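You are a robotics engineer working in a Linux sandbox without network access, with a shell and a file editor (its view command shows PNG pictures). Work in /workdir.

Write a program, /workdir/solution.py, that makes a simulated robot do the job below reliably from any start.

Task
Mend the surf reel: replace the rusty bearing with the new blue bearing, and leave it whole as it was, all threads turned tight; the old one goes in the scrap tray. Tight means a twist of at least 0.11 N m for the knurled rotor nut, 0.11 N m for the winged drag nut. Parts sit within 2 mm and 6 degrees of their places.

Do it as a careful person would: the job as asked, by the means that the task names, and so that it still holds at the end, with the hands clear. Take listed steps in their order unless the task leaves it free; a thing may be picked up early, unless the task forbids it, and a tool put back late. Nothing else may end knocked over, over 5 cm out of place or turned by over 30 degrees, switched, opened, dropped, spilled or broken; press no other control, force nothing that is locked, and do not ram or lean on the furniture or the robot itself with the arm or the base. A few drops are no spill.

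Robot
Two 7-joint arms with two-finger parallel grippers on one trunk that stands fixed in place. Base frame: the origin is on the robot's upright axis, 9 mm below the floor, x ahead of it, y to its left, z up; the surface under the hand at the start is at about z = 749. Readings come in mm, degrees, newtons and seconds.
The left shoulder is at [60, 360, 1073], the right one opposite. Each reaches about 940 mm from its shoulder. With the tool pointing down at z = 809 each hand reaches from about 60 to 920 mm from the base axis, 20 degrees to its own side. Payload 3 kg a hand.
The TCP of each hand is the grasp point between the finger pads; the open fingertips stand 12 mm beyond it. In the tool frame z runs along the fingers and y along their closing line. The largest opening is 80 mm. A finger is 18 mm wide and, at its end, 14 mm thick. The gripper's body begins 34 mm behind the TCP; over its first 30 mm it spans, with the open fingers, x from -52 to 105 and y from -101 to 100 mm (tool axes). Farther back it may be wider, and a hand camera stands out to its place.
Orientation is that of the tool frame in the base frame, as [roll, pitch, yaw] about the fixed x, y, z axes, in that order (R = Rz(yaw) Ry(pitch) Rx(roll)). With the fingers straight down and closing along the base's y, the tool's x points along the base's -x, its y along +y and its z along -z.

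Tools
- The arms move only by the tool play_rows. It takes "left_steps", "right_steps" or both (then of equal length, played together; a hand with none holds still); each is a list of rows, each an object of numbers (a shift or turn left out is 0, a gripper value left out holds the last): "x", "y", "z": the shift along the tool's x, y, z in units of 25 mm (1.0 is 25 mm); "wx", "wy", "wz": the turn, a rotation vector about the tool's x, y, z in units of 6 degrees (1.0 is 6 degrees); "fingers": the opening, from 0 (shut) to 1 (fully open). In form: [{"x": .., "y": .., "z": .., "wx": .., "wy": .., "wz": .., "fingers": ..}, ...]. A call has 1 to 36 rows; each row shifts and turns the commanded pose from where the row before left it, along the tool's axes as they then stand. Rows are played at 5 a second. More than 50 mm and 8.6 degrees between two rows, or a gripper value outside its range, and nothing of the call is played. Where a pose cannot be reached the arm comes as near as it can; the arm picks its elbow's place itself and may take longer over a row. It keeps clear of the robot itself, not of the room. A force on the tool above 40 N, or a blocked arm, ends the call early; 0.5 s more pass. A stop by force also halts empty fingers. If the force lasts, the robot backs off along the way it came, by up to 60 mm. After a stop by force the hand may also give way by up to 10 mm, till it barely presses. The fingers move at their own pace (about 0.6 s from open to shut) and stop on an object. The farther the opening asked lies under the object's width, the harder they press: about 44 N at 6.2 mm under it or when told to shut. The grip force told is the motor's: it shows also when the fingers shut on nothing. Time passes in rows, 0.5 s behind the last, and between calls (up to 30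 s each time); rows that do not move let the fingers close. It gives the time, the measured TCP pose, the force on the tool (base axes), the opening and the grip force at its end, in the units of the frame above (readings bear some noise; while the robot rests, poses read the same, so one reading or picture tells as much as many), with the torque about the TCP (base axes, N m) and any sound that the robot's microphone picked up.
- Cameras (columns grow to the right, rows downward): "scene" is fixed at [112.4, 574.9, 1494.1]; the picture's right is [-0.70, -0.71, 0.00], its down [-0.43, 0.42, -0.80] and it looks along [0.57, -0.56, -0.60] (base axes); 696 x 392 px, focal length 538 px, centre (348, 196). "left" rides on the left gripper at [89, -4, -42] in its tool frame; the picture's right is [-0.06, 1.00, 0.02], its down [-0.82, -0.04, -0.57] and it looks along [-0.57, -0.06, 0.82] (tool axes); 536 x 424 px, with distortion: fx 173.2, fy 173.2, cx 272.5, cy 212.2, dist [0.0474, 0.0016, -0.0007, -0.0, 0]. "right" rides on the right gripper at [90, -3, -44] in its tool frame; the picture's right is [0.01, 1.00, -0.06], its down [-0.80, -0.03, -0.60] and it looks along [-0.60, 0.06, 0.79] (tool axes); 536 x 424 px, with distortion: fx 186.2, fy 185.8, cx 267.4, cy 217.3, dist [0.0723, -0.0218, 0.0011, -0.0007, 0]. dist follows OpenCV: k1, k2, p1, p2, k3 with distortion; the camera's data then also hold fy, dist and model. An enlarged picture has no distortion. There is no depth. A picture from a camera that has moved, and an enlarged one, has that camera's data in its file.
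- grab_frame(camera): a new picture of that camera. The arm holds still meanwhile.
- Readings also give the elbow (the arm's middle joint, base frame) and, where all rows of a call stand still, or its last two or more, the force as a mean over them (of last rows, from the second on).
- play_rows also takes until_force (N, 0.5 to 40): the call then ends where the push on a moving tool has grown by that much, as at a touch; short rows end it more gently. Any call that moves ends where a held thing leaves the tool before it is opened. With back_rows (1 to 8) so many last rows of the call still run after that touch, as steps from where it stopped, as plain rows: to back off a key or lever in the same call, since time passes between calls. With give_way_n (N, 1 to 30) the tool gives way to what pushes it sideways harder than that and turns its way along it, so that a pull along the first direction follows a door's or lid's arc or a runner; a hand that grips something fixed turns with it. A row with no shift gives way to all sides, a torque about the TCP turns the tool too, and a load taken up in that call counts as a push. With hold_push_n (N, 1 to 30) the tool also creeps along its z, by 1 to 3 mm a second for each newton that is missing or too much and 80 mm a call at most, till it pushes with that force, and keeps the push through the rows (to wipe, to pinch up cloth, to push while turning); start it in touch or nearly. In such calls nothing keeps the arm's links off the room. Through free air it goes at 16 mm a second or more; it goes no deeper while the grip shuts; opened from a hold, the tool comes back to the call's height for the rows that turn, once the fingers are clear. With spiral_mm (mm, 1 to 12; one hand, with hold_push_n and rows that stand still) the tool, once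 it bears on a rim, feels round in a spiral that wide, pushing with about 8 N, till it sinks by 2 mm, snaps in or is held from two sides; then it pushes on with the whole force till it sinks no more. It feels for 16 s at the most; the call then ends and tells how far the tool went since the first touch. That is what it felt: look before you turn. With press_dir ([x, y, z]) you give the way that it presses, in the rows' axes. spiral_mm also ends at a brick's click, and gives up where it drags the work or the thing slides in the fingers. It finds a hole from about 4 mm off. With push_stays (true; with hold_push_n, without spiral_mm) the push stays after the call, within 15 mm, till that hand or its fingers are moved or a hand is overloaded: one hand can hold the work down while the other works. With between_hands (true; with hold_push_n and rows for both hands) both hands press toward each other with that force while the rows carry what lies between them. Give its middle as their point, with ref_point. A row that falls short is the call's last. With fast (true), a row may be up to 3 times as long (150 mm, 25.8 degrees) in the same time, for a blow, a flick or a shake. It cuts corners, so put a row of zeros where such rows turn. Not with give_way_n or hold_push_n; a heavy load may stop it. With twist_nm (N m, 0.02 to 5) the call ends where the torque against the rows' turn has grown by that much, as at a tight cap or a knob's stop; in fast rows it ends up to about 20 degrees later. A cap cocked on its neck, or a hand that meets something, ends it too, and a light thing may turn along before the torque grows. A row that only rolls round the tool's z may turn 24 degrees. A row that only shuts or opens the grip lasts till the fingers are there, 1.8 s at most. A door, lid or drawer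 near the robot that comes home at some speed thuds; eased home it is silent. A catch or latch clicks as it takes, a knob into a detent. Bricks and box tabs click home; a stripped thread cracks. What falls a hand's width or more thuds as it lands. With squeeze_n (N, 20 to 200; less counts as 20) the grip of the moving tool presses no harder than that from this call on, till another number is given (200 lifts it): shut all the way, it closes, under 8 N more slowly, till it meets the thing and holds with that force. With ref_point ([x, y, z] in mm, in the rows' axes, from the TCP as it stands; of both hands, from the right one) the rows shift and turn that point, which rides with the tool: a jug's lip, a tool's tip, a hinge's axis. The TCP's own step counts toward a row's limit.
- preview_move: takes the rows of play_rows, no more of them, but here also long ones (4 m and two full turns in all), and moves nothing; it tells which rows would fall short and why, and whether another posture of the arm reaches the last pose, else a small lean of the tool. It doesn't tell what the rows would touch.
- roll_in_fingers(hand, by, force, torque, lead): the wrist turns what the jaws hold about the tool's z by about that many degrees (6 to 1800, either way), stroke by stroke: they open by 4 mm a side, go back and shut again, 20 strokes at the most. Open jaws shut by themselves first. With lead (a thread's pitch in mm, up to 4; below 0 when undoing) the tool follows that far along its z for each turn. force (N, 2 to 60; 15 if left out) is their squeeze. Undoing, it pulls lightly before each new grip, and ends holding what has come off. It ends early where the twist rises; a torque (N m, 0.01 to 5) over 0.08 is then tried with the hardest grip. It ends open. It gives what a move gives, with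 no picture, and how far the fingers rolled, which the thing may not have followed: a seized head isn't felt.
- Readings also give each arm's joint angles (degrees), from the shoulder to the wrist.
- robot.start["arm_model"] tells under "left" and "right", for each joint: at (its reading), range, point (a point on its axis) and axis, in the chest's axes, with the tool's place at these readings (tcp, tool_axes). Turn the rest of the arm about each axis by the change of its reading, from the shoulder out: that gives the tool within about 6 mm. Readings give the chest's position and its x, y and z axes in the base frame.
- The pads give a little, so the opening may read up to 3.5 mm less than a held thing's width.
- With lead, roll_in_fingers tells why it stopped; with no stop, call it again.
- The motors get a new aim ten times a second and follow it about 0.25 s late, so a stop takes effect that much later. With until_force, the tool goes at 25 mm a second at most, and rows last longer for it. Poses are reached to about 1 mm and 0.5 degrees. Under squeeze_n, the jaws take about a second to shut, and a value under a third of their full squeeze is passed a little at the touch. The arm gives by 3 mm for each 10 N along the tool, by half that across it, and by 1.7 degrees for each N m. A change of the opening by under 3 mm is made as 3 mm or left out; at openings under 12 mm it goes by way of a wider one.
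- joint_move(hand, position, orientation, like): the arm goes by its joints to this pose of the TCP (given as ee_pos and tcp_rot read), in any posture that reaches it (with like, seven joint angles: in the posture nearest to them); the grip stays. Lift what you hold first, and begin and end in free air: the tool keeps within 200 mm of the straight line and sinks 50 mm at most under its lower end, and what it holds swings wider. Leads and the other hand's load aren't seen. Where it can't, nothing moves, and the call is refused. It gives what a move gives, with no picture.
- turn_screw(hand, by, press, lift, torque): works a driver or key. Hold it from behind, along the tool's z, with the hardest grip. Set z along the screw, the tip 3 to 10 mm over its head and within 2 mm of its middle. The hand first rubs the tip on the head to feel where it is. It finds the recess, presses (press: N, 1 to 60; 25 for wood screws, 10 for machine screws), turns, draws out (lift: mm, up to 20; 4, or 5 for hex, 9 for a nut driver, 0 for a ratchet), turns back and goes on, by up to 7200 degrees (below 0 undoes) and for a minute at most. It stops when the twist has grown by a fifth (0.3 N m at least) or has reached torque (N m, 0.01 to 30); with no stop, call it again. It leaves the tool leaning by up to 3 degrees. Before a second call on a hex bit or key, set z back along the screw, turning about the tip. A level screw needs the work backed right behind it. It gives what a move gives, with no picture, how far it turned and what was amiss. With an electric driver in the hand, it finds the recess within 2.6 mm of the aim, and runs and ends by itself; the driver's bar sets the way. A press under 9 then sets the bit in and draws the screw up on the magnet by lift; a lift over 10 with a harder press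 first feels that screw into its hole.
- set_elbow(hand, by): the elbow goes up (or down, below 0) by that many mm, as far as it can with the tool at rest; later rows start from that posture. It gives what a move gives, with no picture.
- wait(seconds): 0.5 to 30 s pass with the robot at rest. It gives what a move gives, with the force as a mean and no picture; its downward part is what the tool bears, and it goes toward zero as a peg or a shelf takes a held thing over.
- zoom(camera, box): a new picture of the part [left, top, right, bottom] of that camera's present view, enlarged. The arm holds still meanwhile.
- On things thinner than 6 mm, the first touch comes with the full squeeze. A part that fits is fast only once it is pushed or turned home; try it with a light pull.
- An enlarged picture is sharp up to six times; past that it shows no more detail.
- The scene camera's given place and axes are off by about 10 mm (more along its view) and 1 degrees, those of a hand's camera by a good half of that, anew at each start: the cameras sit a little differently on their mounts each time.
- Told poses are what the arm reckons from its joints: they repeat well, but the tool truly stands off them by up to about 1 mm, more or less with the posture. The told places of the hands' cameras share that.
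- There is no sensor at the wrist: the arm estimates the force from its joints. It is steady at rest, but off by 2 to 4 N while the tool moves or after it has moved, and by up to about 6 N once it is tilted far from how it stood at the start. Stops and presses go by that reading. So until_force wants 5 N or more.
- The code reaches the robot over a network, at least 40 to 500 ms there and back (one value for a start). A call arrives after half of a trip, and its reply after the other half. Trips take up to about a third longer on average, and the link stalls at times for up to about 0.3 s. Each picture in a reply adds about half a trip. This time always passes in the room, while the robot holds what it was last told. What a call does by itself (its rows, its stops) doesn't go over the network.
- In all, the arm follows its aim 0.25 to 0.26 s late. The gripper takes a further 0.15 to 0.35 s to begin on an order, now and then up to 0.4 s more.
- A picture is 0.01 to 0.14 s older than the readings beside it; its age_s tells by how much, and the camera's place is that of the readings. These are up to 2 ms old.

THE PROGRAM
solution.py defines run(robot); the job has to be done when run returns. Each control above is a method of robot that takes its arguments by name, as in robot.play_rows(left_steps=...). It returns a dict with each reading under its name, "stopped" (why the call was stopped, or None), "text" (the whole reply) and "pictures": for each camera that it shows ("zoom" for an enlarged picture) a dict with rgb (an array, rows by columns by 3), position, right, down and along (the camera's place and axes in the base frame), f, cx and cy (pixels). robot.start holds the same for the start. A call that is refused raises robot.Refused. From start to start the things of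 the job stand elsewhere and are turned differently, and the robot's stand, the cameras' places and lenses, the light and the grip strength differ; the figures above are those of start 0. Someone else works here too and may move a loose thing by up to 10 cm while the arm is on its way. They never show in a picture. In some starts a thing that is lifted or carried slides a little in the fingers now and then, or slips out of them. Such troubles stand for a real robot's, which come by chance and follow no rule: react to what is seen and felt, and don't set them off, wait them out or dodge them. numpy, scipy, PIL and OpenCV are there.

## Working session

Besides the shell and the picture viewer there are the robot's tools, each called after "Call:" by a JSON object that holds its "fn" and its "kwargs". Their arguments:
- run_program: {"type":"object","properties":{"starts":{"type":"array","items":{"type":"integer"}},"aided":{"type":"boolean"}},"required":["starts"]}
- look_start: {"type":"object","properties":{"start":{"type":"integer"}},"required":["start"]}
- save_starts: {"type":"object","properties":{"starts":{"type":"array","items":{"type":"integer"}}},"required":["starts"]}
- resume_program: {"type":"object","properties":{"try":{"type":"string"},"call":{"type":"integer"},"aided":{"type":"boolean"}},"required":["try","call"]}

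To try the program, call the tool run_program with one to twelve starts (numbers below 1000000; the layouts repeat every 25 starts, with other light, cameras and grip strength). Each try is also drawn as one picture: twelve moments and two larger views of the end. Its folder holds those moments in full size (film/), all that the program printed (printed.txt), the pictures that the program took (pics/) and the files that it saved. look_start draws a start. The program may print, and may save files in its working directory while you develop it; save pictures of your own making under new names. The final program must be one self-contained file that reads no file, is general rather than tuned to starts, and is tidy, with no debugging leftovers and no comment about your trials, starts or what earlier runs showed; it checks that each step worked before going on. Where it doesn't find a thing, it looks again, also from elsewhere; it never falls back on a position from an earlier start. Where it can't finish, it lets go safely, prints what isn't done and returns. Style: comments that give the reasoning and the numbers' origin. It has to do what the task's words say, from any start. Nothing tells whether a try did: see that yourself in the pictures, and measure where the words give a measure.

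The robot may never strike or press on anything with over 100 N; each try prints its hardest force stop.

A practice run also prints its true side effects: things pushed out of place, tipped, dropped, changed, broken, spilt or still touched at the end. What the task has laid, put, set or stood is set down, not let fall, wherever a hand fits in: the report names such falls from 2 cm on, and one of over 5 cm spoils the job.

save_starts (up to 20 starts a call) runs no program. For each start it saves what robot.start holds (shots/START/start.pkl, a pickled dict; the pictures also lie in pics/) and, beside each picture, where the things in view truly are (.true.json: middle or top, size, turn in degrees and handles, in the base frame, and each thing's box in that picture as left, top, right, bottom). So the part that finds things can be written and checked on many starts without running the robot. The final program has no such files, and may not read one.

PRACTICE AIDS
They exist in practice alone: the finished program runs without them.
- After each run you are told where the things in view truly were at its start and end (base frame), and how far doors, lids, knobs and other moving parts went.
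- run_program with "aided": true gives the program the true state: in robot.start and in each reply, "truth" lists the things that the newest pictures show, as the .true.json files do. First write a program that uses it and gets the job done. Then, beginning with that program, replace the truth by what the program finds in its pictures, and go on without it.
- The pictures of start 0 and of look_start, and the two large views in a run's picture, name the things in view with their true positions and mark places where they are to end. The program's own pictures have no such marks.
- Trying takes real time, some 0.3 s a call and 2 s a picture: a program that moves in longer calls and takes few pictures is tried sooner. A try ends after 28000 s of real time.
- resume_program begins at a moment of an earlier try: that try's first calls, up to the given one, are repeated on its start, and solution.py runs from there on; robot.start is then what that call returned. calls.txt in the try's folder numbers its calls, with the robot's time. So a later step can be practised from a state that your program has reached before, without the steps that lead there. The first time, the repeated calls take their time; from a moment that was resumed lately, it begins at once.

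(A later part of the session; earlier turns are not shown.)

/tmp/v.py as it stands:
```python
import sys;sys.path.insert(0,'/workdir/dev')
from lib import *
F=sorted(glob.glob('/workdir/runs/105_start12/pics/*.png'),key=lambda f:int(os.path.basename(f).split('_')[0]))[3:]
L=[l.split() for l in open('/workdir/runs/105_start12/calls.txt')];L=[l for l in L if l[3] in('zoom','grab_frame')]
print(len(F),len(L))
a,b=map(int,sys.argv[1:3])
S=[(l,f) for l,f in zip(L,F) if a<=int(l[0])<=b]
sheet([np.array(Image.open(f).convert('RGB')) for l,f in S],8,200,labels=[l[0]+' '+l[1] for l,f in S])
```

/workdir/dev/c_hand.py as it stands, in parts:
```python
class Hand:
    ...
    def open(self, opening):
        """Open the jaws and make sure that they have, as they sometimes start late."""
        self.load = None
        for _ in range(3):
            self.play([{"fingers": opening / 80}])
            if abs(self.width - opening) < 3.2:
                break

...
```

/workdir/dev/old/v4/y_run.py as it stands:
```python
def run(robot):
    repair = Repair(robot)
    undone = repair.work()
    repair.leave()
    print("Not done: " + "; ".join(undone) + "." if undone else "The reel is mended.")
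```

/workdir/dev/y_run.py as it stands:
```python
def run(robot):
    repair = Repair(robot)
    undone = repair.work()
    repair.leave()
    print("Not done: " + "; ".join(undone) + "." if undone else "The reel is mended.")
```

Call:
{"fn": "run_program", "kwargs": {"starts": [22,23,24,413,414,415,416,417,418,419,420,421]}}

```text
start 22: the program ran to its end; ended at 2208 s after 1043 calls; force stops 0; side effects: none; picture: runs/111_start22/film.png
truly, at the start (base frame, mm): blue bearing middle [403.0, 51.0, 743.0], turned -178.0 degrees; surf reel rotor middle [599.0, 18.0, 849.0], turned -85.0 degrees; surf reel spool middle [591.0, 18.0, 870.0], turned -85.0 degrees; winged drag nut middle [591.0, 18.0, 905.0], turned -45.0 degrees; scrap tray top [470.0, -61.0, 741.0], turned -60.0 degrees; red pawl middle [556.0, 282.0, 741.0], turned 57.0 degrees; scrap tray middle [470.0, -61.0, 748.0], turned -60.0 degrees; gear cover middle [621.0, -439.0, 756.0], turned -78.0 degrees; gear bridge middle [491.0, -440.0, 774.0], turned -85.0 degrees; red pawl middle [517.0, 344.0, 741.0], turned 10.0 degrees; pawl spring middle [657.0, 345.0, 741.0], turned -167.0 degrees; bronze click wheel middle [556.0, 400.0, 741.0], turned -127.0 degrees
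truly, at the end (base frame, mm): surf reel rotor middle [599.0, 19.0, 849.0], turned -85.0 degrees; surf reel spool middle [591.0, 17.0, 870.0], turned -87.0 degrees; winged drag nut middle [591.0, 18.0, 904.0], turned 165.0 degrees; rusty bearing middle [468.0, -61.0, 747.0], turned -86.0 degrees; scrap tray top [470.0, -61.0, 741.0], turned -60.0 degrees; brass drive gear middle [453.0, -616.0, 742.0], turned -31.0 degrees
The reel is mended.

start 23: the program ran to its end; ended at 2180 s after 1030 calls; force stops 0; side effects: none; picture: runs/111_start23/film.png
truly, at the start (base frame, mm): blue bearing middle [702.0, 23.0, 741.0], turned -88.0 degrees; surf reel rotor middle [688.0, -65.0, 847.0], turned -93.0 degrees; surf reel spool middle [680.0, -65.0, 867.0], turned -93.0 degrees; winged drag nut middle [680.0, -65.0, 902.0], turned 131.0 degrees; scrap tray top [611.0, -222.0, 739.0], turned -115.0 degrees; scrap tray middle [611.0, -222.0, 746.0], turned -115.0 degrees
truly, at the end (base frame, mm): blue bearing middle [680.0, -65.0, 829.0], turned -17.0 degrees; surf reel rotor middle [688.0, -65.0, 847.0], turned -93.0 degrees; surf reel spool middle [680.0, -65.0, 868.0], turned -95.0 degrees; winged drag nut middle [680.0, -65.0, 901.0], turned 166.0 degrees; rusty bearing middle [609.0, -222.0, 745.0], turned -41.0 degrees; scrap tray top [611.0, -222.0, 739.0], turned -115.0 degrees
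The reel is mended.

start 24: the program ran to its end; ended at 2116 s after 1030 calls; force stops 0; side effects: none; picture: runs/111_start24/film.png
truly, at the start (base frame, mm): blue bearing middle [719.0, 121.0, 745.0], turned -58.0 degrees; surf reel rotor middle [783.0, -87.0, 852.0], turned -92.0 degrees; surf reel spool middle [774.0, -87.0, 872.0], turned -92.0 degrees; winged drag nut middle [774.0, -87.0, 906.0], turned 53.0 degrees; scrap tray top [699.0, -237.0, 744.0], turned -121.0 degrees; scrap tray middle [699.0, -237.0, 751.0], turned -121.0 degrees; red pawl middle [710.0, 179.0, 744.0], turned 36.0 degrees
truly, at the end (base frame, mm): blue bearing middle [774.0, -86.0, 833.0], turned -135.0 degrees; bearing retainer middle [775.0, -87.0, 836.0], turned -136.0 degrees; surf reel rotor middle [783.0, -88.0, 852.0], turned -93.0 degrees; clicker gear middle [774.0, -86.0, 864.0], turned -94.0 degrees; red spool shim middle [775.0, -87.0, 869.0], turned -91.0 degrees; surf reel spool middle [774.0, -87.0, 872.0], turned -94.0 degrees; knurled rotor nut middle [774.0, -87.0, 853.0], turned -161.0 degrees; winged drag nut middle [774.0, -87.0, 906.0], turned 179.0 degrees; rusty bearing middle [699.0, -237.0, 749.0], turned -79.0 degrees; scrap tray top [699.0, -237.0, 744.0], turned -121.0 degrees
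The reel is mended.

start 413: the program ran to its end; ended at 1935 s after 991 calls; force stops 0; side effects: none; picture: runs/111_start413/film.png
truly, at the start (base frame, mm): blue bearing middle [669.0, 155.0, 743.0], turned 139.0 degrees; surf reel rotor middle [793.0, 126.0, 849.0], turned -85.0 degrees; surf reel spool middle [785.0, 125.0, 869.0], turned -85.0 degrees; winged drag nut middle [785.0, 125.0, 903.0], turned -85.0 degrees; scrap tray top [805.0, -20.0, 741.0], turned -65.0 degrees; scrap tray middle [805.0, -20.0, 748.0], turned -65.0 degrees; gear bridge middle [667.0, -360.0, 774.0], turned -64.0 degrees
truly, at the end (base frame, mm): blue bearing middle [785.0, 125.0, 831.0], turned 173.0 degrees; bearing retainer middle [785.0, 125.0, 833.0], turned -72.0 degrees; surf reel rotor middle [793.0, 126.0, 849.0], turned -85.0 degrees; clicker gear middle [785.0, 125.0, 861.0], turned -70.0 degrees; red spool shim middle [785.0, 125.0, 867.0], turned -134.0 degrees; surf reel spool middle [785.0, 125.0, 870.0], turned -88.0 degrees; knurled rotor nut middle [785.0, 125.0, 850.0], turned 142.0 degrees; winged drag nut middle [785.0, 125.0, 903.0], turned 165.0 degrees; rusty bearing middle [801.0, -18.0, 747.0], turned -68.0 degrees; scrap tray top [806.0, -20.0, 741.0], turned -65.0 degrees
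The reel is mended.

start 414: the program ran to its end; ended at 1188 s after 555 calls; force stops 0; side effects: none; picture: runs/111_start414/film.png
truly, at the start (base frame, mm): blue bearing middle [795.0, 231.0, 736.0], turned 174.0 degrees; surf reel rotor middle [795.0, 75.0, 843.0], turned -88.0 degrees; surf reel spool middle [786.0, 74.0, 863.0], turned -88.0 degrees; winged drag nut middle [786.0, 74.0, 897.0], turned 113.0 degrees; scrap tray top [779.0, -101.0, 734.0], turned -106.0 degrees; bronze click wheel middle [728.0, 454.0, 734.0], turned -81.0 degrees; red pawl middle [779.0, 324.0, 735.0], turned -19.0 degrees; gear bridge middle [669.0, -380.0, 768.0], turned -100.0 degrees; scrap tray middle [779.0, -101.0, 742.0], turned -106.0 degrees
truly, at the end (base frame, mm): blue bearing middle [795.0, 231.0, 736.0], turned 174.0 degrees; bearing retainer middle [672.0, -50.0, 736.0], turned -167.0 degrees; surf reel rotor middle [786.0, -106.0, 758.0], turned -106.0 degrees; clicker gear middle [607.0, 175.0, 734.0], turned 0.0 degrees; red spool shim middle [667.0, 185.0, 733.0], turned 0.0 degrees; surf reel spool middle [646.0, 25.0, 755.0], turned -90.0 degrees; knurled rotor nut middle [657.0, 245.0, 737.0], turned -162.0 degrees; winged drag nut middle [668.0, 115.0, 740.0], turned -180.0 degrees; rusty bearing middle [568.0, 54.0, 736.0], turned -79.0 degrees; scrap tray top [794.0, -102.0, 734.0], turned -112.0 degrees
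Couldn't put the rusty bearing in the scrap tray: the scrap tray wasn't found.
Not done: put the rusty bearing in the scrap tray; fit the blue bearing; refit the retainer; refit the rotor; refit and tighten the rotor nut; turn the rotor back; refit the clicker gear; refit the shim; refit the spool; refit and tighten the drag nut; check the reel; check the scrap tray.

start 415: the program ran to its end; ended at 2028 s after 1036 calls; force stops 1, the hardest at 43 N; side effects: none; picture: runs/111_start415/film.png
truly, at the start (base frame, mm): blue bearing middle [709.0, 124.0, 738.0], turned 76.0 degrees; surf reel rotor middle [650.0, -18.0, 845.0], turned -85.0 degrees; surf reel spool middle [642.0, -19.0, 865.0], turned -85.0 degrees; winged drag nut middle [642.0, -19.0, 899.0], turned -85.0 degrees; scrap tray top [571.0, -155.0, 737.0], turned -100.0 degrees; scrap tray middle [571.0, -155.0, 744.0], turned -100.0 degrees; pawl spring middle [658.0, 221.0, 737.0], turned -141.0 degrees; red pawl middle [554.0, 250.0, 737.0], turned 73.0 degrees; fly reel spool middle [763.0, 275.0, 753.0], turned -98.0 degrees; pawl spring middle [638.0, 308.0, 737.0], turned 173.0 degrees; red pawl middle [549.0, 316.0, 737.0], turned 8.0 degrees; bronze click wheel middle [638.0, 410.0, 736.0], turned -123.0 degrees; surf reel leaflet middle [906.0, -16.0, 865.0], turned -75.0 degrees; gear bridge middle [531.0, -518.0, 770.0], turned -32.0 degrees
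truly, at the end (base frame, mm): blue bearing middle [642.0, -19.0, 826.0], turned -166.0 degrees; bearing retainer middle [642.0, -19.0, 829.0], turned -55.0 degrees; surf reel rotor middle [651.0, -18.0, 845.0], turned -85.0 degrees; clicker gear middle [642.0, -19.0, 857.0], turned -87.0 degrees; red spool shim middle [642.0, -19.0, 862.0], turned -87.0 degrees; surf reel spool middle [642.0, -19.0, 865.0], turned -86.0 degrees; knurled rotor nut middle [642.0, -19.0, 846.0], turned 149.0 degrees; winged drag nut middle [642.0, -19.0, 899.0], turned 161.0 degrees; rusty bearing middle [570.0, -155.0, 742.0], turned -68.0 degrees; scrap tray top [571.0, -155.0, 737.0], turned -100.0 degrees
The reel is mended.

start 416: the program ran to its end; ended at 2107 s after 1008 calls; force stops 0; side effects: none; picture: runs/111_start416/film.png
truly, at the start (base frame, mm): blue bearing middle [659.0, 250.0, 751.0], turned 95.0 degrees; surf reel rotor middle [770.0, 77.0, 857.0], turned -87.0 degrees; surf reel spool middle [761.0, 76.0, 878.0], turned -87.0 degrees; winged drag nut middle [761.0, 76.0, 912.0], turned -87.0 degrees; scrap tray top [648.0, -14.0, 749.0], turned -80.0 degrees; red pawl middle [684.0, 327.0, 749.0], turned 65.0 degrees; pawl spring middle [766.0, 305.0, 749.0], turned 171.0 degrees; red pawl middle [685.0, 454.0, 749.0], turned -40.0 degrees
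truly, at the end (base frame, mm): surf reel rotor middle [770.0, 77.0, 857.0], turned -87.0 degrees; surf reel spool middle [761.0, 77.0, 878.0], turned -90.0 degrees; winged drag nut middle [761.0, 76.0, 912.0], turned 179.0 degrees; rusty bearing middle [646.0, -14.0, 755.0], turned 33.0 degrees; scrap tray top [648.0, -14.0, 749.0], turned -80.0 degrees
The reel is mended.

start 417: the program ran to its end; ended at 2043 s after 989 calls; force stops 0; side effects: none; picture: runs/111_start417/film.png
truly, at the start (base frame, mm): blue bearing middle [435.0, 159.0, 736.0], turned 25.0 degrees; surf reel rotor middle [580.0, -1.0, 842.0], turned -96.0 degrees; surf reel spool middle [572.0, 0.0, 863.0], turned -96.0 degrees; winged drag nut middle [572.0, 0.0, 897.0], turned -96.0 degrees; scrap tray top [503.0, -193.0, 734.0], turned -53.0 degrees; pawl spring middle [623.0, 223.0, 734.0], turned -130.0 degrees; red pawl middle [533.0, 326.0, 734.0], turned -5.0 degrees; fly reel spool middle [741.0, 331.0, 750.0], turned -75.0 degrees; scrap tray middle [503.0, -193.0, 741.0], turned -53.0 degrees; bronze click wheel middle [552.0, 388.0, 734.0], turned -144.0 degrees; red pawl middle [602.0, 399.0, 734.0], turned -14.0 degrees; pawl spring middle [672.0, 400.0, 734.0], turned 152.0 degrees; wooden grip middle [544.0, 457.0, 743.0], turned -141.0 degrees
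truly, at the end (base frame, mm): blue bearing middle [572.0, 0.0, 824.0], turned 25.0 degrees; surf reel rotor middle [580.0, -1.0, 842.0], turned -96.0 degrees; surf reel spool middle [572.0, 0.0, 863.0], turned -99.0 degrees; winged drag nut middle [572.0, 0.0, 897.0], turned 166.0 degrees; rusty bearing middle [503.0, -194.0, 740.0], turned -176.0 degrees; scrap tray top [503.0, -193.0, 734.0], turned -53.0 degrees; brass drive gear middle [325.0, -540.0, 735.0], turned -145.0 degrees
The reel is mended.

start 418: the program ran to its end; ended at 2451 s after 1091 calls; force stops 0; side effects: none; picture: runs/111_start418/film.png
truly, at the start (base frame, mm): blue bearing middle [576.0, 108.0, 746.0], turned -23.0 degrees; surf reel rotor middle [770.0, 19.0, 852.0], turned -83.0 degrees; surf reel spool middle [762.0, 18.0, 873.0], turned -83.0 degrees; winged drag nut middle [762.0, 18.0, 906.0], turned -83.0 degrees; scrap tray top [742.0, -101.0, 744.0], turned -100.0 degrees; red pawl middle [661.0, 330.0, 744.0], turned -55.0 degrees; red pawl middle [713.0, 254.0, 744.0], turned -2.0 degrees; bronze click wheel middle [643.0, 386.0, 744.0], turned -65.0 degrees; pawl spring middle [731.0, 332.0, 744.0], turned -152.0 degrees; wooden grip middle [660.0, 443.0, 753.0], turned -103.0 degrees; scrap tray middle [742.0, -101.0, 751.0], turned -100.0 degrees
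truly, at the end (base frame, mm): surf reel rotor middle [770.0, 20.0, 852.0], turned -83.0 degrees; clicker gear middle [762.0, 18.0, 864.0], turned -85.0 degrees; red spool shim middle [762.0, 18.0, 870.0], turned -33.0 degrees; surf reel spool middle [762.0, 18.0, 873.0], turned -85.0 degrees; knurled rotor nut middle [762.0, 18.0, 853.0], turned -161.0 degrees; winged drag nut middle [762.0, 18.0, 907.0], turned 164.0 degrees; rusty bearing middle [740.0, -101.0, 750.0], turned -1.0 degrees; scrap tray top [742.0, -101.0, 744.0], turned -100.0 degrees
The reel is mended.

start 419: the program ran to its end; ended at 1940 s after 919 calls; force stops 0; side effects: none; picture: runs/111_start419/film.png
truly, at the start (base frame, mm): blue bearing middle [677.0, 38.0, 751.0], turned -114.0 degrees; surf reel rotor middle [753.0, -49.0, 858.0], turned -89.0 degrees; surf reel spool middle [745.0, -49.0, 878.0], turned -89.0 degrees; winged drag nut middle [745.0, -49.0, 912.0], turned 8.0 degrees; scrap tray top [718.0, -215.0, 749.0], turned -98.0 degrees; red pawl middle [666.0, 220.0, 749.0], turned -3.0 degrees; red pawl middle [652.0, 281.0, 749.0], turned -58.0 degrees; bronze click wheel middle [695.0, 337.0, 749.0], turned -51.0 degrees; scrap tray middle [718.0, -215.0, 756.0], turned -98.0 degrees; pawl spring middle [782.0, 297.0, 749.0], turned 151.0 degrees; wooden grip middle [711.0, 401.0, 758.0], turned -86.0 degrees; fly reel spool middle [863.0, 274.0, 765.0], turned -89.0 degrees; gear bridge middle [613.0, -509.0, 782.0], turned -115.0 degrees; pawl spring middle [802.0, 373.0, 749.0], turned -112.0 degrees
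truly, at the end (base frame, mm): blue bearing middle [745.0, -49.0, 839.0], turned -82.0 degrees; surf reel rotor middle [753.0, -50.0, 858.0], turned -89.0 degrees; surf reel spool middle [745.0, -49.0, 878.0], turned -91.0 degrees; winged drag nut middle [745.0, -49.0, 912.0], turned 179.0 degrees; rusty bearing middle [716.0, -216.0, 755.0], turned -62.0 degrees; scrap tray top [718.0, -215.0, 749.0], turned -98.0 degrees
The reel is mended.

start 420: the program ran to its end; ended at 3306 s after 1724 calls; force stops 0; side effects: none; picture: runs/111_start420/film.png
truly, at the start (base frame, mm): blue bearing middle [388.0, 111.0, 752.0], turned 52.0 degrees; surf reel rotor middle [594.0, 75.0, 859.0], turned -87.0 degrees; surf reel spool middle [586.0, 75.0, 879.0], turned -87.0 degrees; winged drag nut middle [586.0, 75.0, 913.0], turned -87.0 degrees; scrap tray top [558.0, -75.0, 751.0], turned -109.0 degrees; scrap tray middle [558.0, -75.0, 758.0], turned -109.0 degrees; gear bridge middle [494.0, -395.0, 784.0], turned -69.0 degrees; gear cover middle [640.0, -375.0, 766.0], turned -134.0 degrees; pawl spring middle [618.0, 378.0, 751.0], turned -153.0 degrees; red pawl middle [563.0, 394.0, 751.0], turned -16.0 degrees; fly reel spool middle [730.0, 374.0, 767.0], turned -96.0 degrees
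truly, at the end (base frame, mm): surf reel rotor middle [594.0, 76.0, 859.0], turned -88.0 degrees; surf reel spool middle [586.0, 75.0, 879.0], turned -84.0 degrees; winged drag nut middle [586.0, 75.0, 913.0], turned 164.0 degrees; rusty bearing middle [557.0, -76.0, 756.0], turned -81.0 degrees; scrap tray top [558.0, -75.0, 751.0], turned -109.0 degrees; brass drive gear middle [419.0, -491.0, 752.0], turned -130.0 degrees; twin grip handle middle [515.0, -666.0, 762.0], turned -128.0 degrees
The reel is mended.

start 421: the program ran to its end; ended at 2200 s after 1050 calls; force stops 0; side effects: none; picture: runs/111_start421/film.png
truly, at the start (base frame, mm): blue bearing middle [759.0, -98.0, 744.0], turned -141.0 degrees; surf reel rotor middle [778.0, 48.0, 851.0], turned -87.0 degrees; surf reel spool middle [770.0, 47.0, 871.0], turned -87.0 degrees; winged drag nut middle [770.0, 47.0, 905.0], turned -87.0 degrees; scrap tray top [547.0, 152.0, 742.0], turned -26.0 degrees; scrap tray middle [547.0, 152.0, 749.0], turned -26.0 degrees; red pawl middle [694.0, 315.0, 742.0], turned 65.0 degrees; bronze click wheel middle [699.0, 445.0, 742.0], turned -38.0 degrees
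truly, at the end (base frame, mm): surf reel rotor middle [778.0, 48.0, 851.0], turned -87.0 degrees; surf reel spool middle [770.0, 48.0, 871.0], turned -89.0 degrees; winged drag nut middle [770.0, 47.0, 905.0], turned 164.0 degrees; rusty bearing middle [546.0, 151.0, 748.0], turned -48.0 degrees; scrap tray top [547.0, 152.0, 742.0], turned -26.0 degrees
The reel is mended.
```

View /workdir/runs/111_start414/film.png

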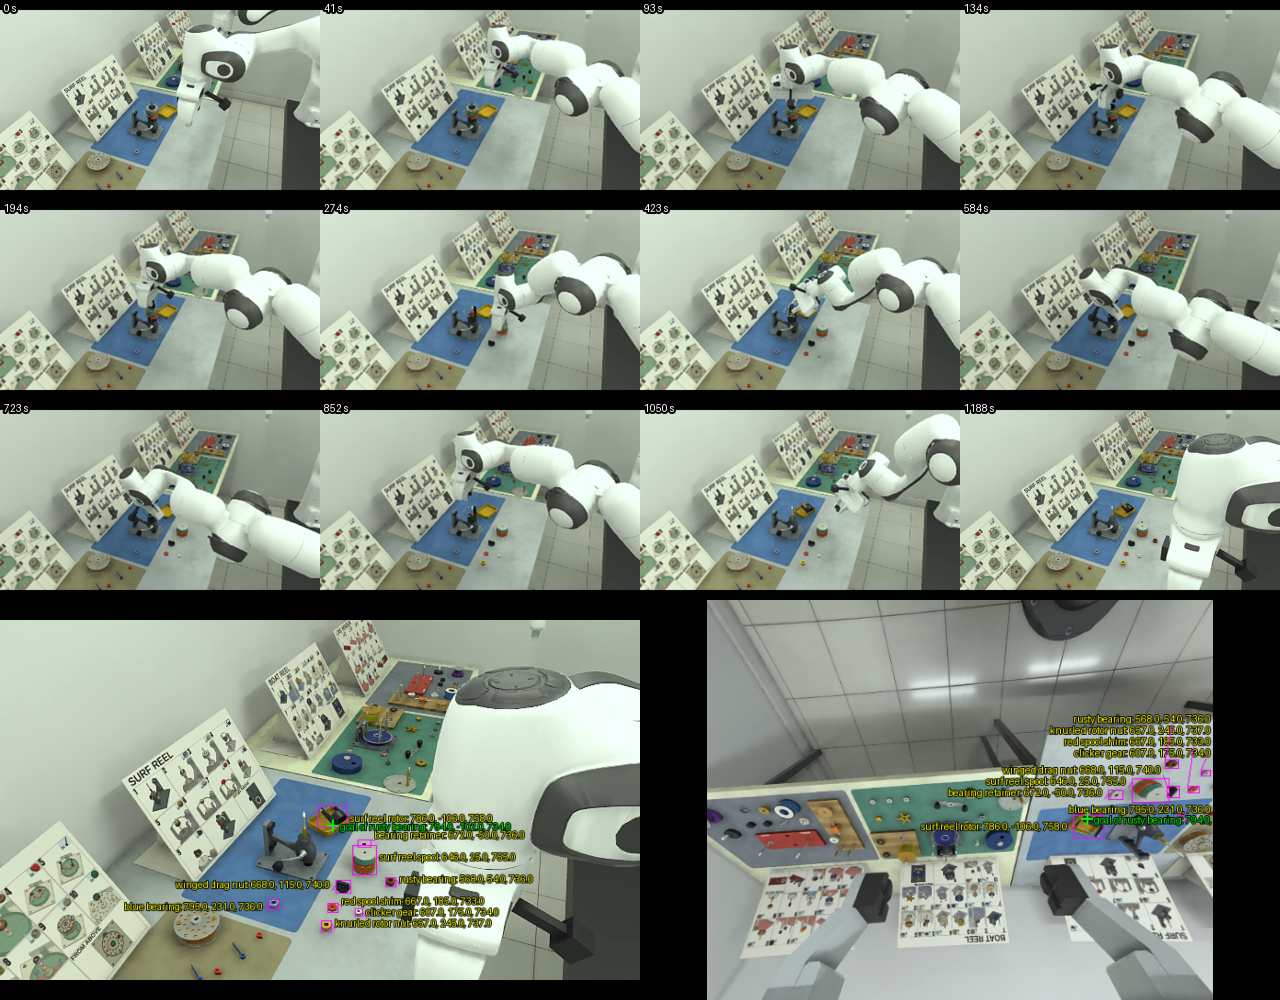

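```bash
cd /workdir; sed -i "s#105_start12#'+sys.argv[3]+'#g" /tmp/v.py; cp /tmp/v.py dev/v.py; python3 dev/v.py 380 600 111_start414; cp pics/m.png pics/m1.png; python3 - <<'E'
for s in (414,420,418):
  L=[l.split() for l in open(f'/workdir/runs/111_start{s}/calls.txt')]
  print(s,' '.join(f"{l[0]}:{float(l[1]):.0f}{l[3][0]}" for l in L if l[3]!='play_rows'))
E
```

```text
63 63
414 4:9z 7:14z 10:18z 13:22z 16:25z 19:28z 22:36z 25:39g 28:42g 31:47g 34:50z 37:54z 40:57z 43:61z 46:65z 49:73g 52:77z 55:81z 130:248g 163:311g 176:343g 189:378g 192:381z 195:385z 206:410z 209:414z 235:460z 238:465z 248:485z 251:489z 393:838g 396:842z 399:846z 412:879g 417:891z 420:896z 423:900z 428:922g 448:983g 481:1068z 484:1072z 487:1076g 490:1080g 493:1083g 497:1087g 500:1091g 503:1095g 506:1099g 509:1103g 512:1108g 515:1112g 518:1116g 521:1121g 524:1126g 528:1134g 531:1137g 534:1143g 537:1147g 540:1155g 543:1161g 546:1168g 549:1174g 552:1180g
420 4:6z 7:11z 10:14z 13:17z 16:20z 19:22z 22:29z 25:32g 28:35g 31:38g 36:48z 39:52z 42:55z 45:63z 48:66z 51:69z 56:80z 59:83z 62:91g 65:94z 68:97z 151:252g 184:312j 187:314g 201:346g 214:377g 217:380z 220:383z 231:406z 234:409z 254:443z 257:447z 267:465z 270:468z 393:752g 396:755z 399:759z 402:766g 405:769z 408:772z 425:816g 436:846g 442:857z 445:861z 448:864z 451:868z 454:872z 457:875z 463:889z 466:893z 469:899z 472:902z 475:908z 478:912z 486:928g 524:1016j 527:1022z 530:1026z 533:1030g 536:1034z 539:1038z 554:1081z 557:1084z 560:1092g 563:1095z 566:1098z 576:1122z 579:1125z 582:1133g 585:1136z 588:1140z 626:1217z 629:1220z 634:1234g 639:1250j 643:1255z 646:1258z 649:1263z 652:1266z 657:1279z 660:1285z 663:1288z 666:1292z 671:1304z 674:1307z 679:1321z 682:1325z 687:1339g 690:1350j 710:1392z 713:1395z 718:1407g 721:1417j 725:1421z 728:1425z 731:1428z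 734:1432z 737:1435z 740:1439z 746:1453z 749:1456z 754:1469z 757:1472z 760:1476z 763:1479z 766:1484z 769:1490z 772:1495z 775:1499z 778:1504z 781:1508z 784:1512z 787:1516z 790:1520z 793:1524z 796:1529z 799:1535z 802:1540z 805:1544z 808:1548z 811:1552z 814:1556z 817:1559z 820:1567z 823:1573z 826:1576z 829:1581z 832:1584z 835:1588z 838:1594z 841:1598z 844:1602z 847:1606z 850:1611z 853:1616z 856:1624z 860:1634z 864:1643z 867:1649z 870:1652z 873:1656z 876:1660z 879:1664z 882:1670z 885:1673z 888:1679z 891:1686z 894:1690z 897:1695z 900:1702z 903:1705z 906:1711z 909:1714z 912:1718z 915:1722z 918:1726z 921:1730z 924:1735z 927:1741z 930:1749z 933:1752z 936:1756z 939:1760z 942:1765z 945:1771z 948:1774z 951:1780z 954:1783z 957:1789z 960:1796z 963:1802z 966:1810z 969:1817z 972:1820z 975:1824z 978:1828z 981:1832z 984:1835z 987:1841z 992:1855z 995:1859z 998:1864z 1003:1879z 1006:1882z 1009:1888z 1012:1895z 1015:1902z 1018:1906z 1021:1912z 1024:1920z 1027:1923z 1030:1928z 1033:1932z 1036:1935z 1039:1939z 1042:1944z 1047:1963j 1051:1968z 1054:1972z 1057:1980g 1061:1988j 1068:2005z 1071:2009z 1074:2017z 1077:2021z 1080:2026z 1083:2029z 1086:2032z 1089:2036z 1092:2039z 1095:2042z 1099:2049z 1102:2052z 1105:2066z 1108:2070z 1111:2077g 1114:2080g 1119:2091z 1122:2094z 1125:2102g 1148:2156z 1151:2159z 1167:2199z 1170:2202z 1196:2273z 1199:2276z 1218:2330z 1221:2333z 1224:2341g 1233:2365j 1241:2385z 1244:2389z 1247:2396g 1264:2440z 1267:2443z 1270:2447g 1273:2451z 1276:2455z 1279:2458z 1282:2462z 1285:2467z 1288:2470z 1291:2478g 1303:2512j 1310:2535z 1313:2538z 1337:2580z 1340:2583z 1453:2847z 1456:2851z 1467:2872z 1470:2876z 1513:2937z 1516:2940z 1526:2956z 1529:2960z 1532:2968j 1535:2974z 1538:2978z 1561:3017z 1564:3021z 1586:3062z 1589:3066z 1604:3104z 1607:3108z 1695:3274z 1698:3278z 1701:3281z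 1704:3285z 1707:3287z 1710:3289z 1713:3293z 1716:3296z 1719:3299g
418 4:9z 7:14z 10:19z 13:23z 16:26z 19:30z 22:38z 25:41g 28:45g 31:48g 34:52z 37:55z 40:60z 43:68g 46:72z 49:76z 130:247g 160:308g 173:342g 186:378g 190:383z 193:387z 203:411z 206:416z 227:456z 230:460z 241:482z 244:486z 371:813g 374:817z 377:822z 391:866g 410:918g 453:1015z 456:1019z 459:1024g 464:1037z 467:1041z 470:1045z 487:1094z 490:1099z 493:1107g 499:1121z 502:1125z 552:1221z 555:1225z 574:1275z 577:1280z 588:1326j 599:1361z 602:1366z 615:1414j 627:1445z 630:1450z 648:1492z 651:1496z 764:1786z 767:1790z 780:1817z 783:1822z 829:1899z 832:1903z 848:1928z 851:1932z 854:1937z 857:1942z 871:1978z 874:1983z 900:2034z 903:2039z 906:2047g 909:2051z 912:2055z 915:2063g 929:2097z 932:2101z 935:2109g 938:2113z 941:2118z 958:2161z 961:2165z 975:2208z 978:2212z 1059:2393z 1062:2398z 1065:2403z 1068:2407z 1071:2411z 1074:2414z 1080:2430z 1083:2434z 1086:2442g
```

View /workdir/pics/m1.png

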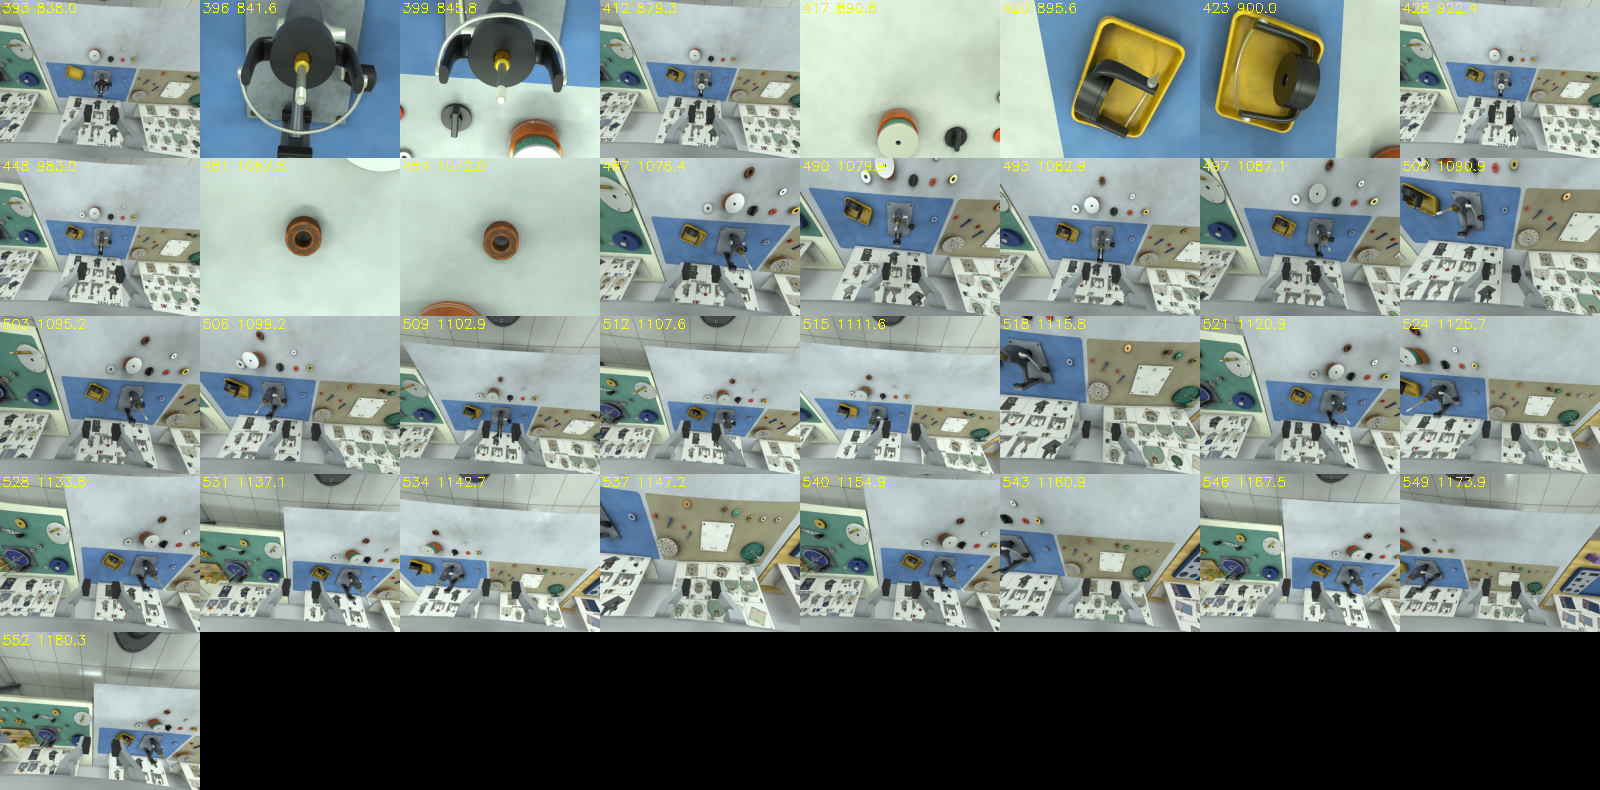

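```bash
cd /workdir; python3 dev/v.py 393 745 111_start420; cp pics/m.png pics/m1.png;  python3 dev/v.py 1039 1340 111_start420
```

```text
264 264
264 264
```

View /workdir/pics/m1.png

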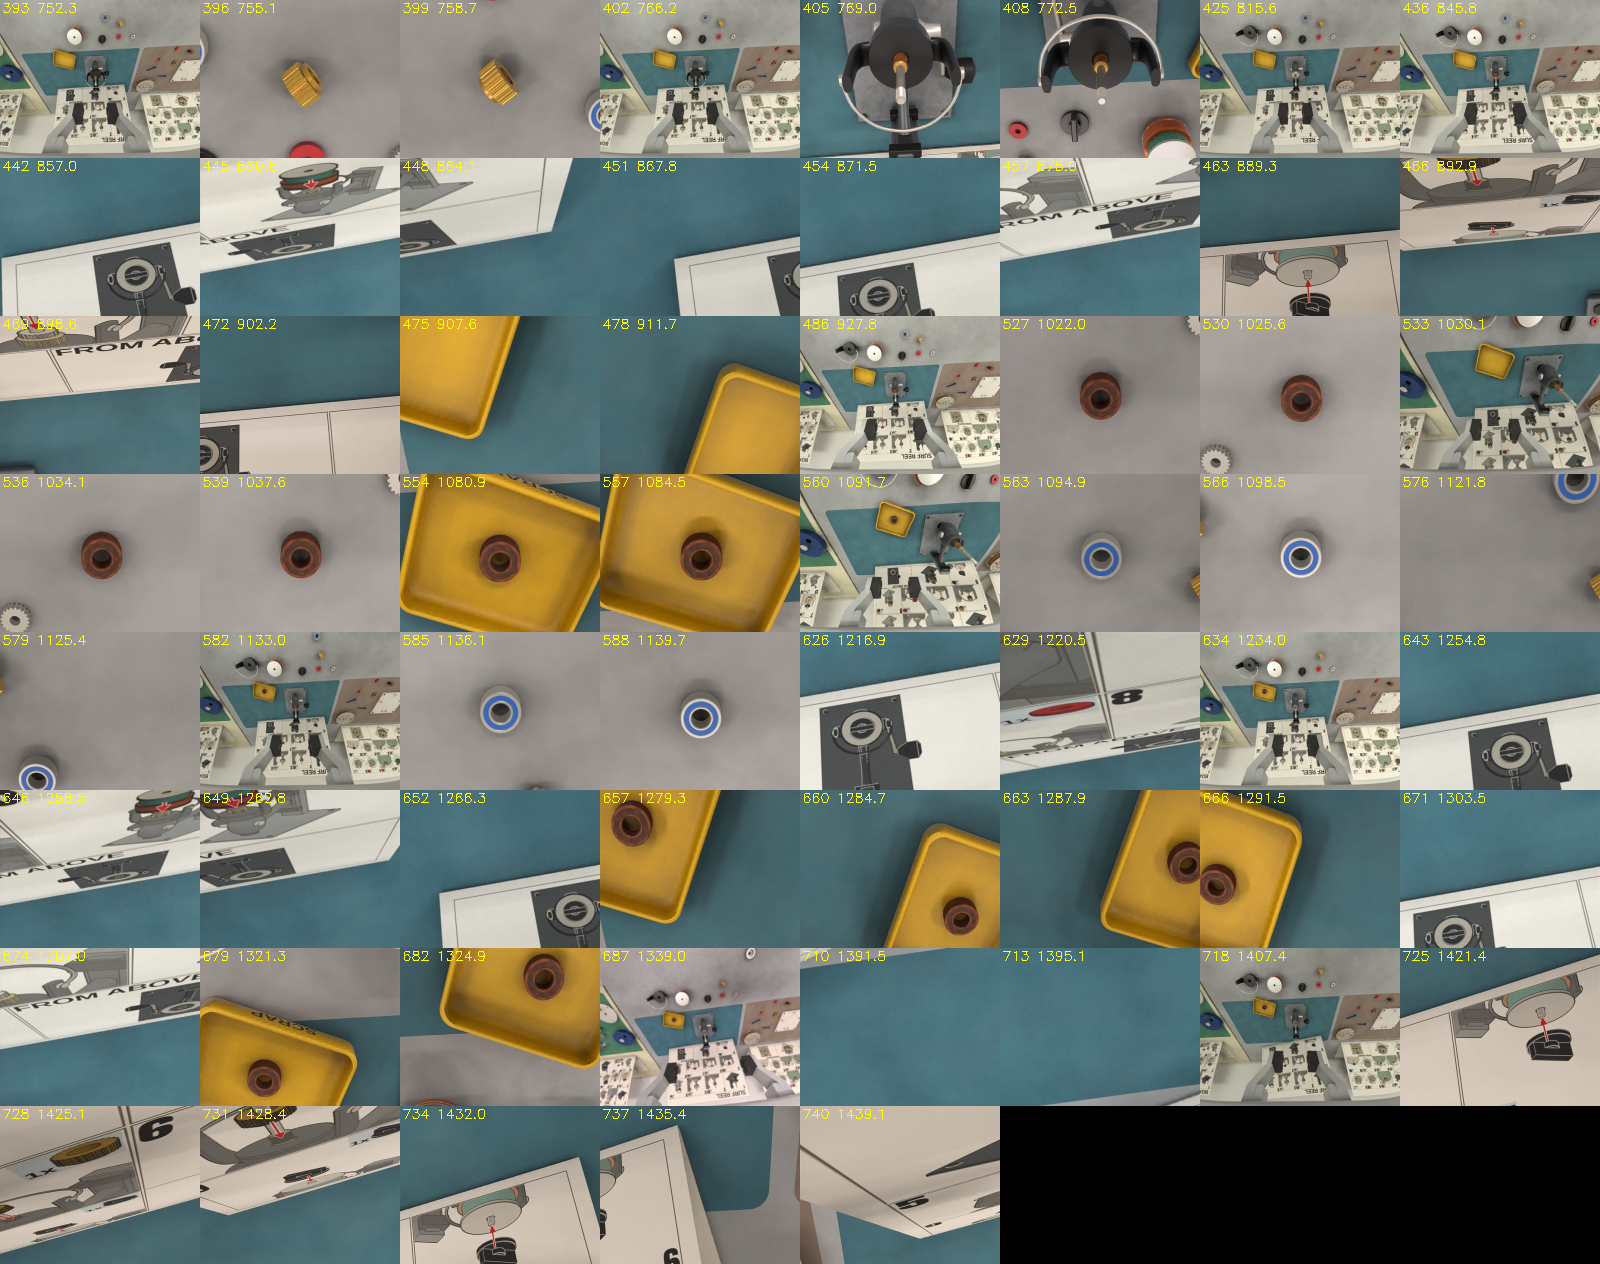

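View /workdir/pics/m.png

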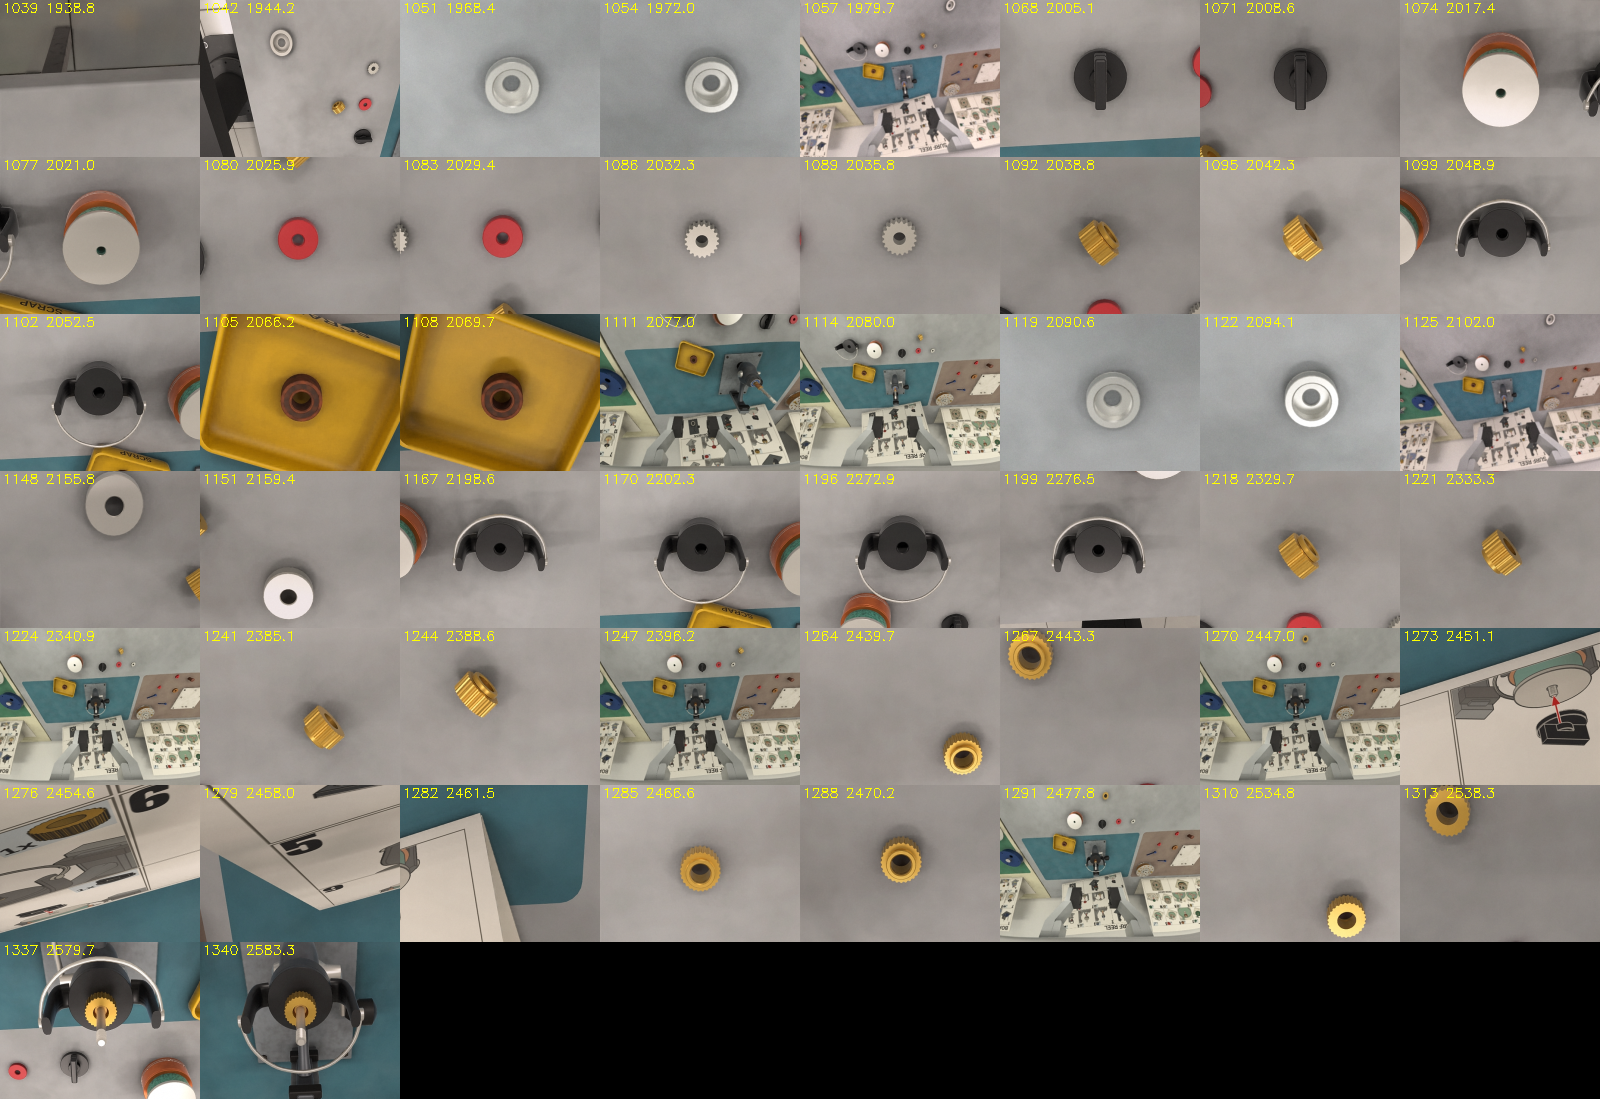

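```bash
cd /workdir; md5sum solution.py dev/old/solution_111.py; wc -l solution.py dev/*.py | tail -60; ls; cat dev/final.sh dev/mk.sh
```

```text
5b365d87851c26db3d64368aa438b2ee  solution.py
5b365d87851c26db3d64368aa438b2ee  dev/old/solution_111.py
  1581 solution.py
   105 dev/a_head.py
    45 dev/b_view.py
    98 dev/base.py
    91 dev/base2.py
   239 dev/c_hand.py
    14 dev/cases.py
    15 dev/chk.py
    46 dev/coll.py
    13 dev/coll2.py
    23 dev/coll3.py
    15 dev/crops.py
    48 dev/d_fit.py
    31 dev/e1.py
    31 dev/e10.py
    11 dev/e11.py
    38 dev/e12.py
    10 dev/e13.py
    24 dev/e2.py
    33 dev/e3.py
    11 dev/e4.py
    33 dev/e5.py
    23 dev/e6.py
    29 dev/e7.py
    26 dev/e8.py
    20 dev/e9.py
    98 dev/e_reel.py
     9 dev/ed.py
   142 dev/f_part.py
    13 dev/falls.py
   424 dev/g_bench.py
   475 dev/h_job.py
    30 dev/lib.py
    10 dev/mont.py
    24 dev/ortho.py
    21 dev/res.py
    18 dev/rot_ev.py
    18 dev/rot_set.py
     8 dev/v.py
     5 dev/y_run.py
    14 dev/z_log.py
    51 dev/z_trace.py
  4013 total
__pycache__
dev
lay.py
pics
runs
shots
solution.py
start0
trace.txt
cd /workdir; cat dev/[a-h]_*.py dev/y_run.py > solution.py; python3 -m py_compile solution.py; awk 'length>120{print FILENAME": "FNR" too long"}' solution.py
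cd /workdir; cat dev/[a-h]_*.py dev/y_run.py dev/z_log.py dev/z_trace.py dev/e1.py $(for e in "$@"; do echo dev/$e.py; done) > solution.py; python3 -m py_compile solution.py && python3 -m pyflakes solution.py 2>/dev/null
```

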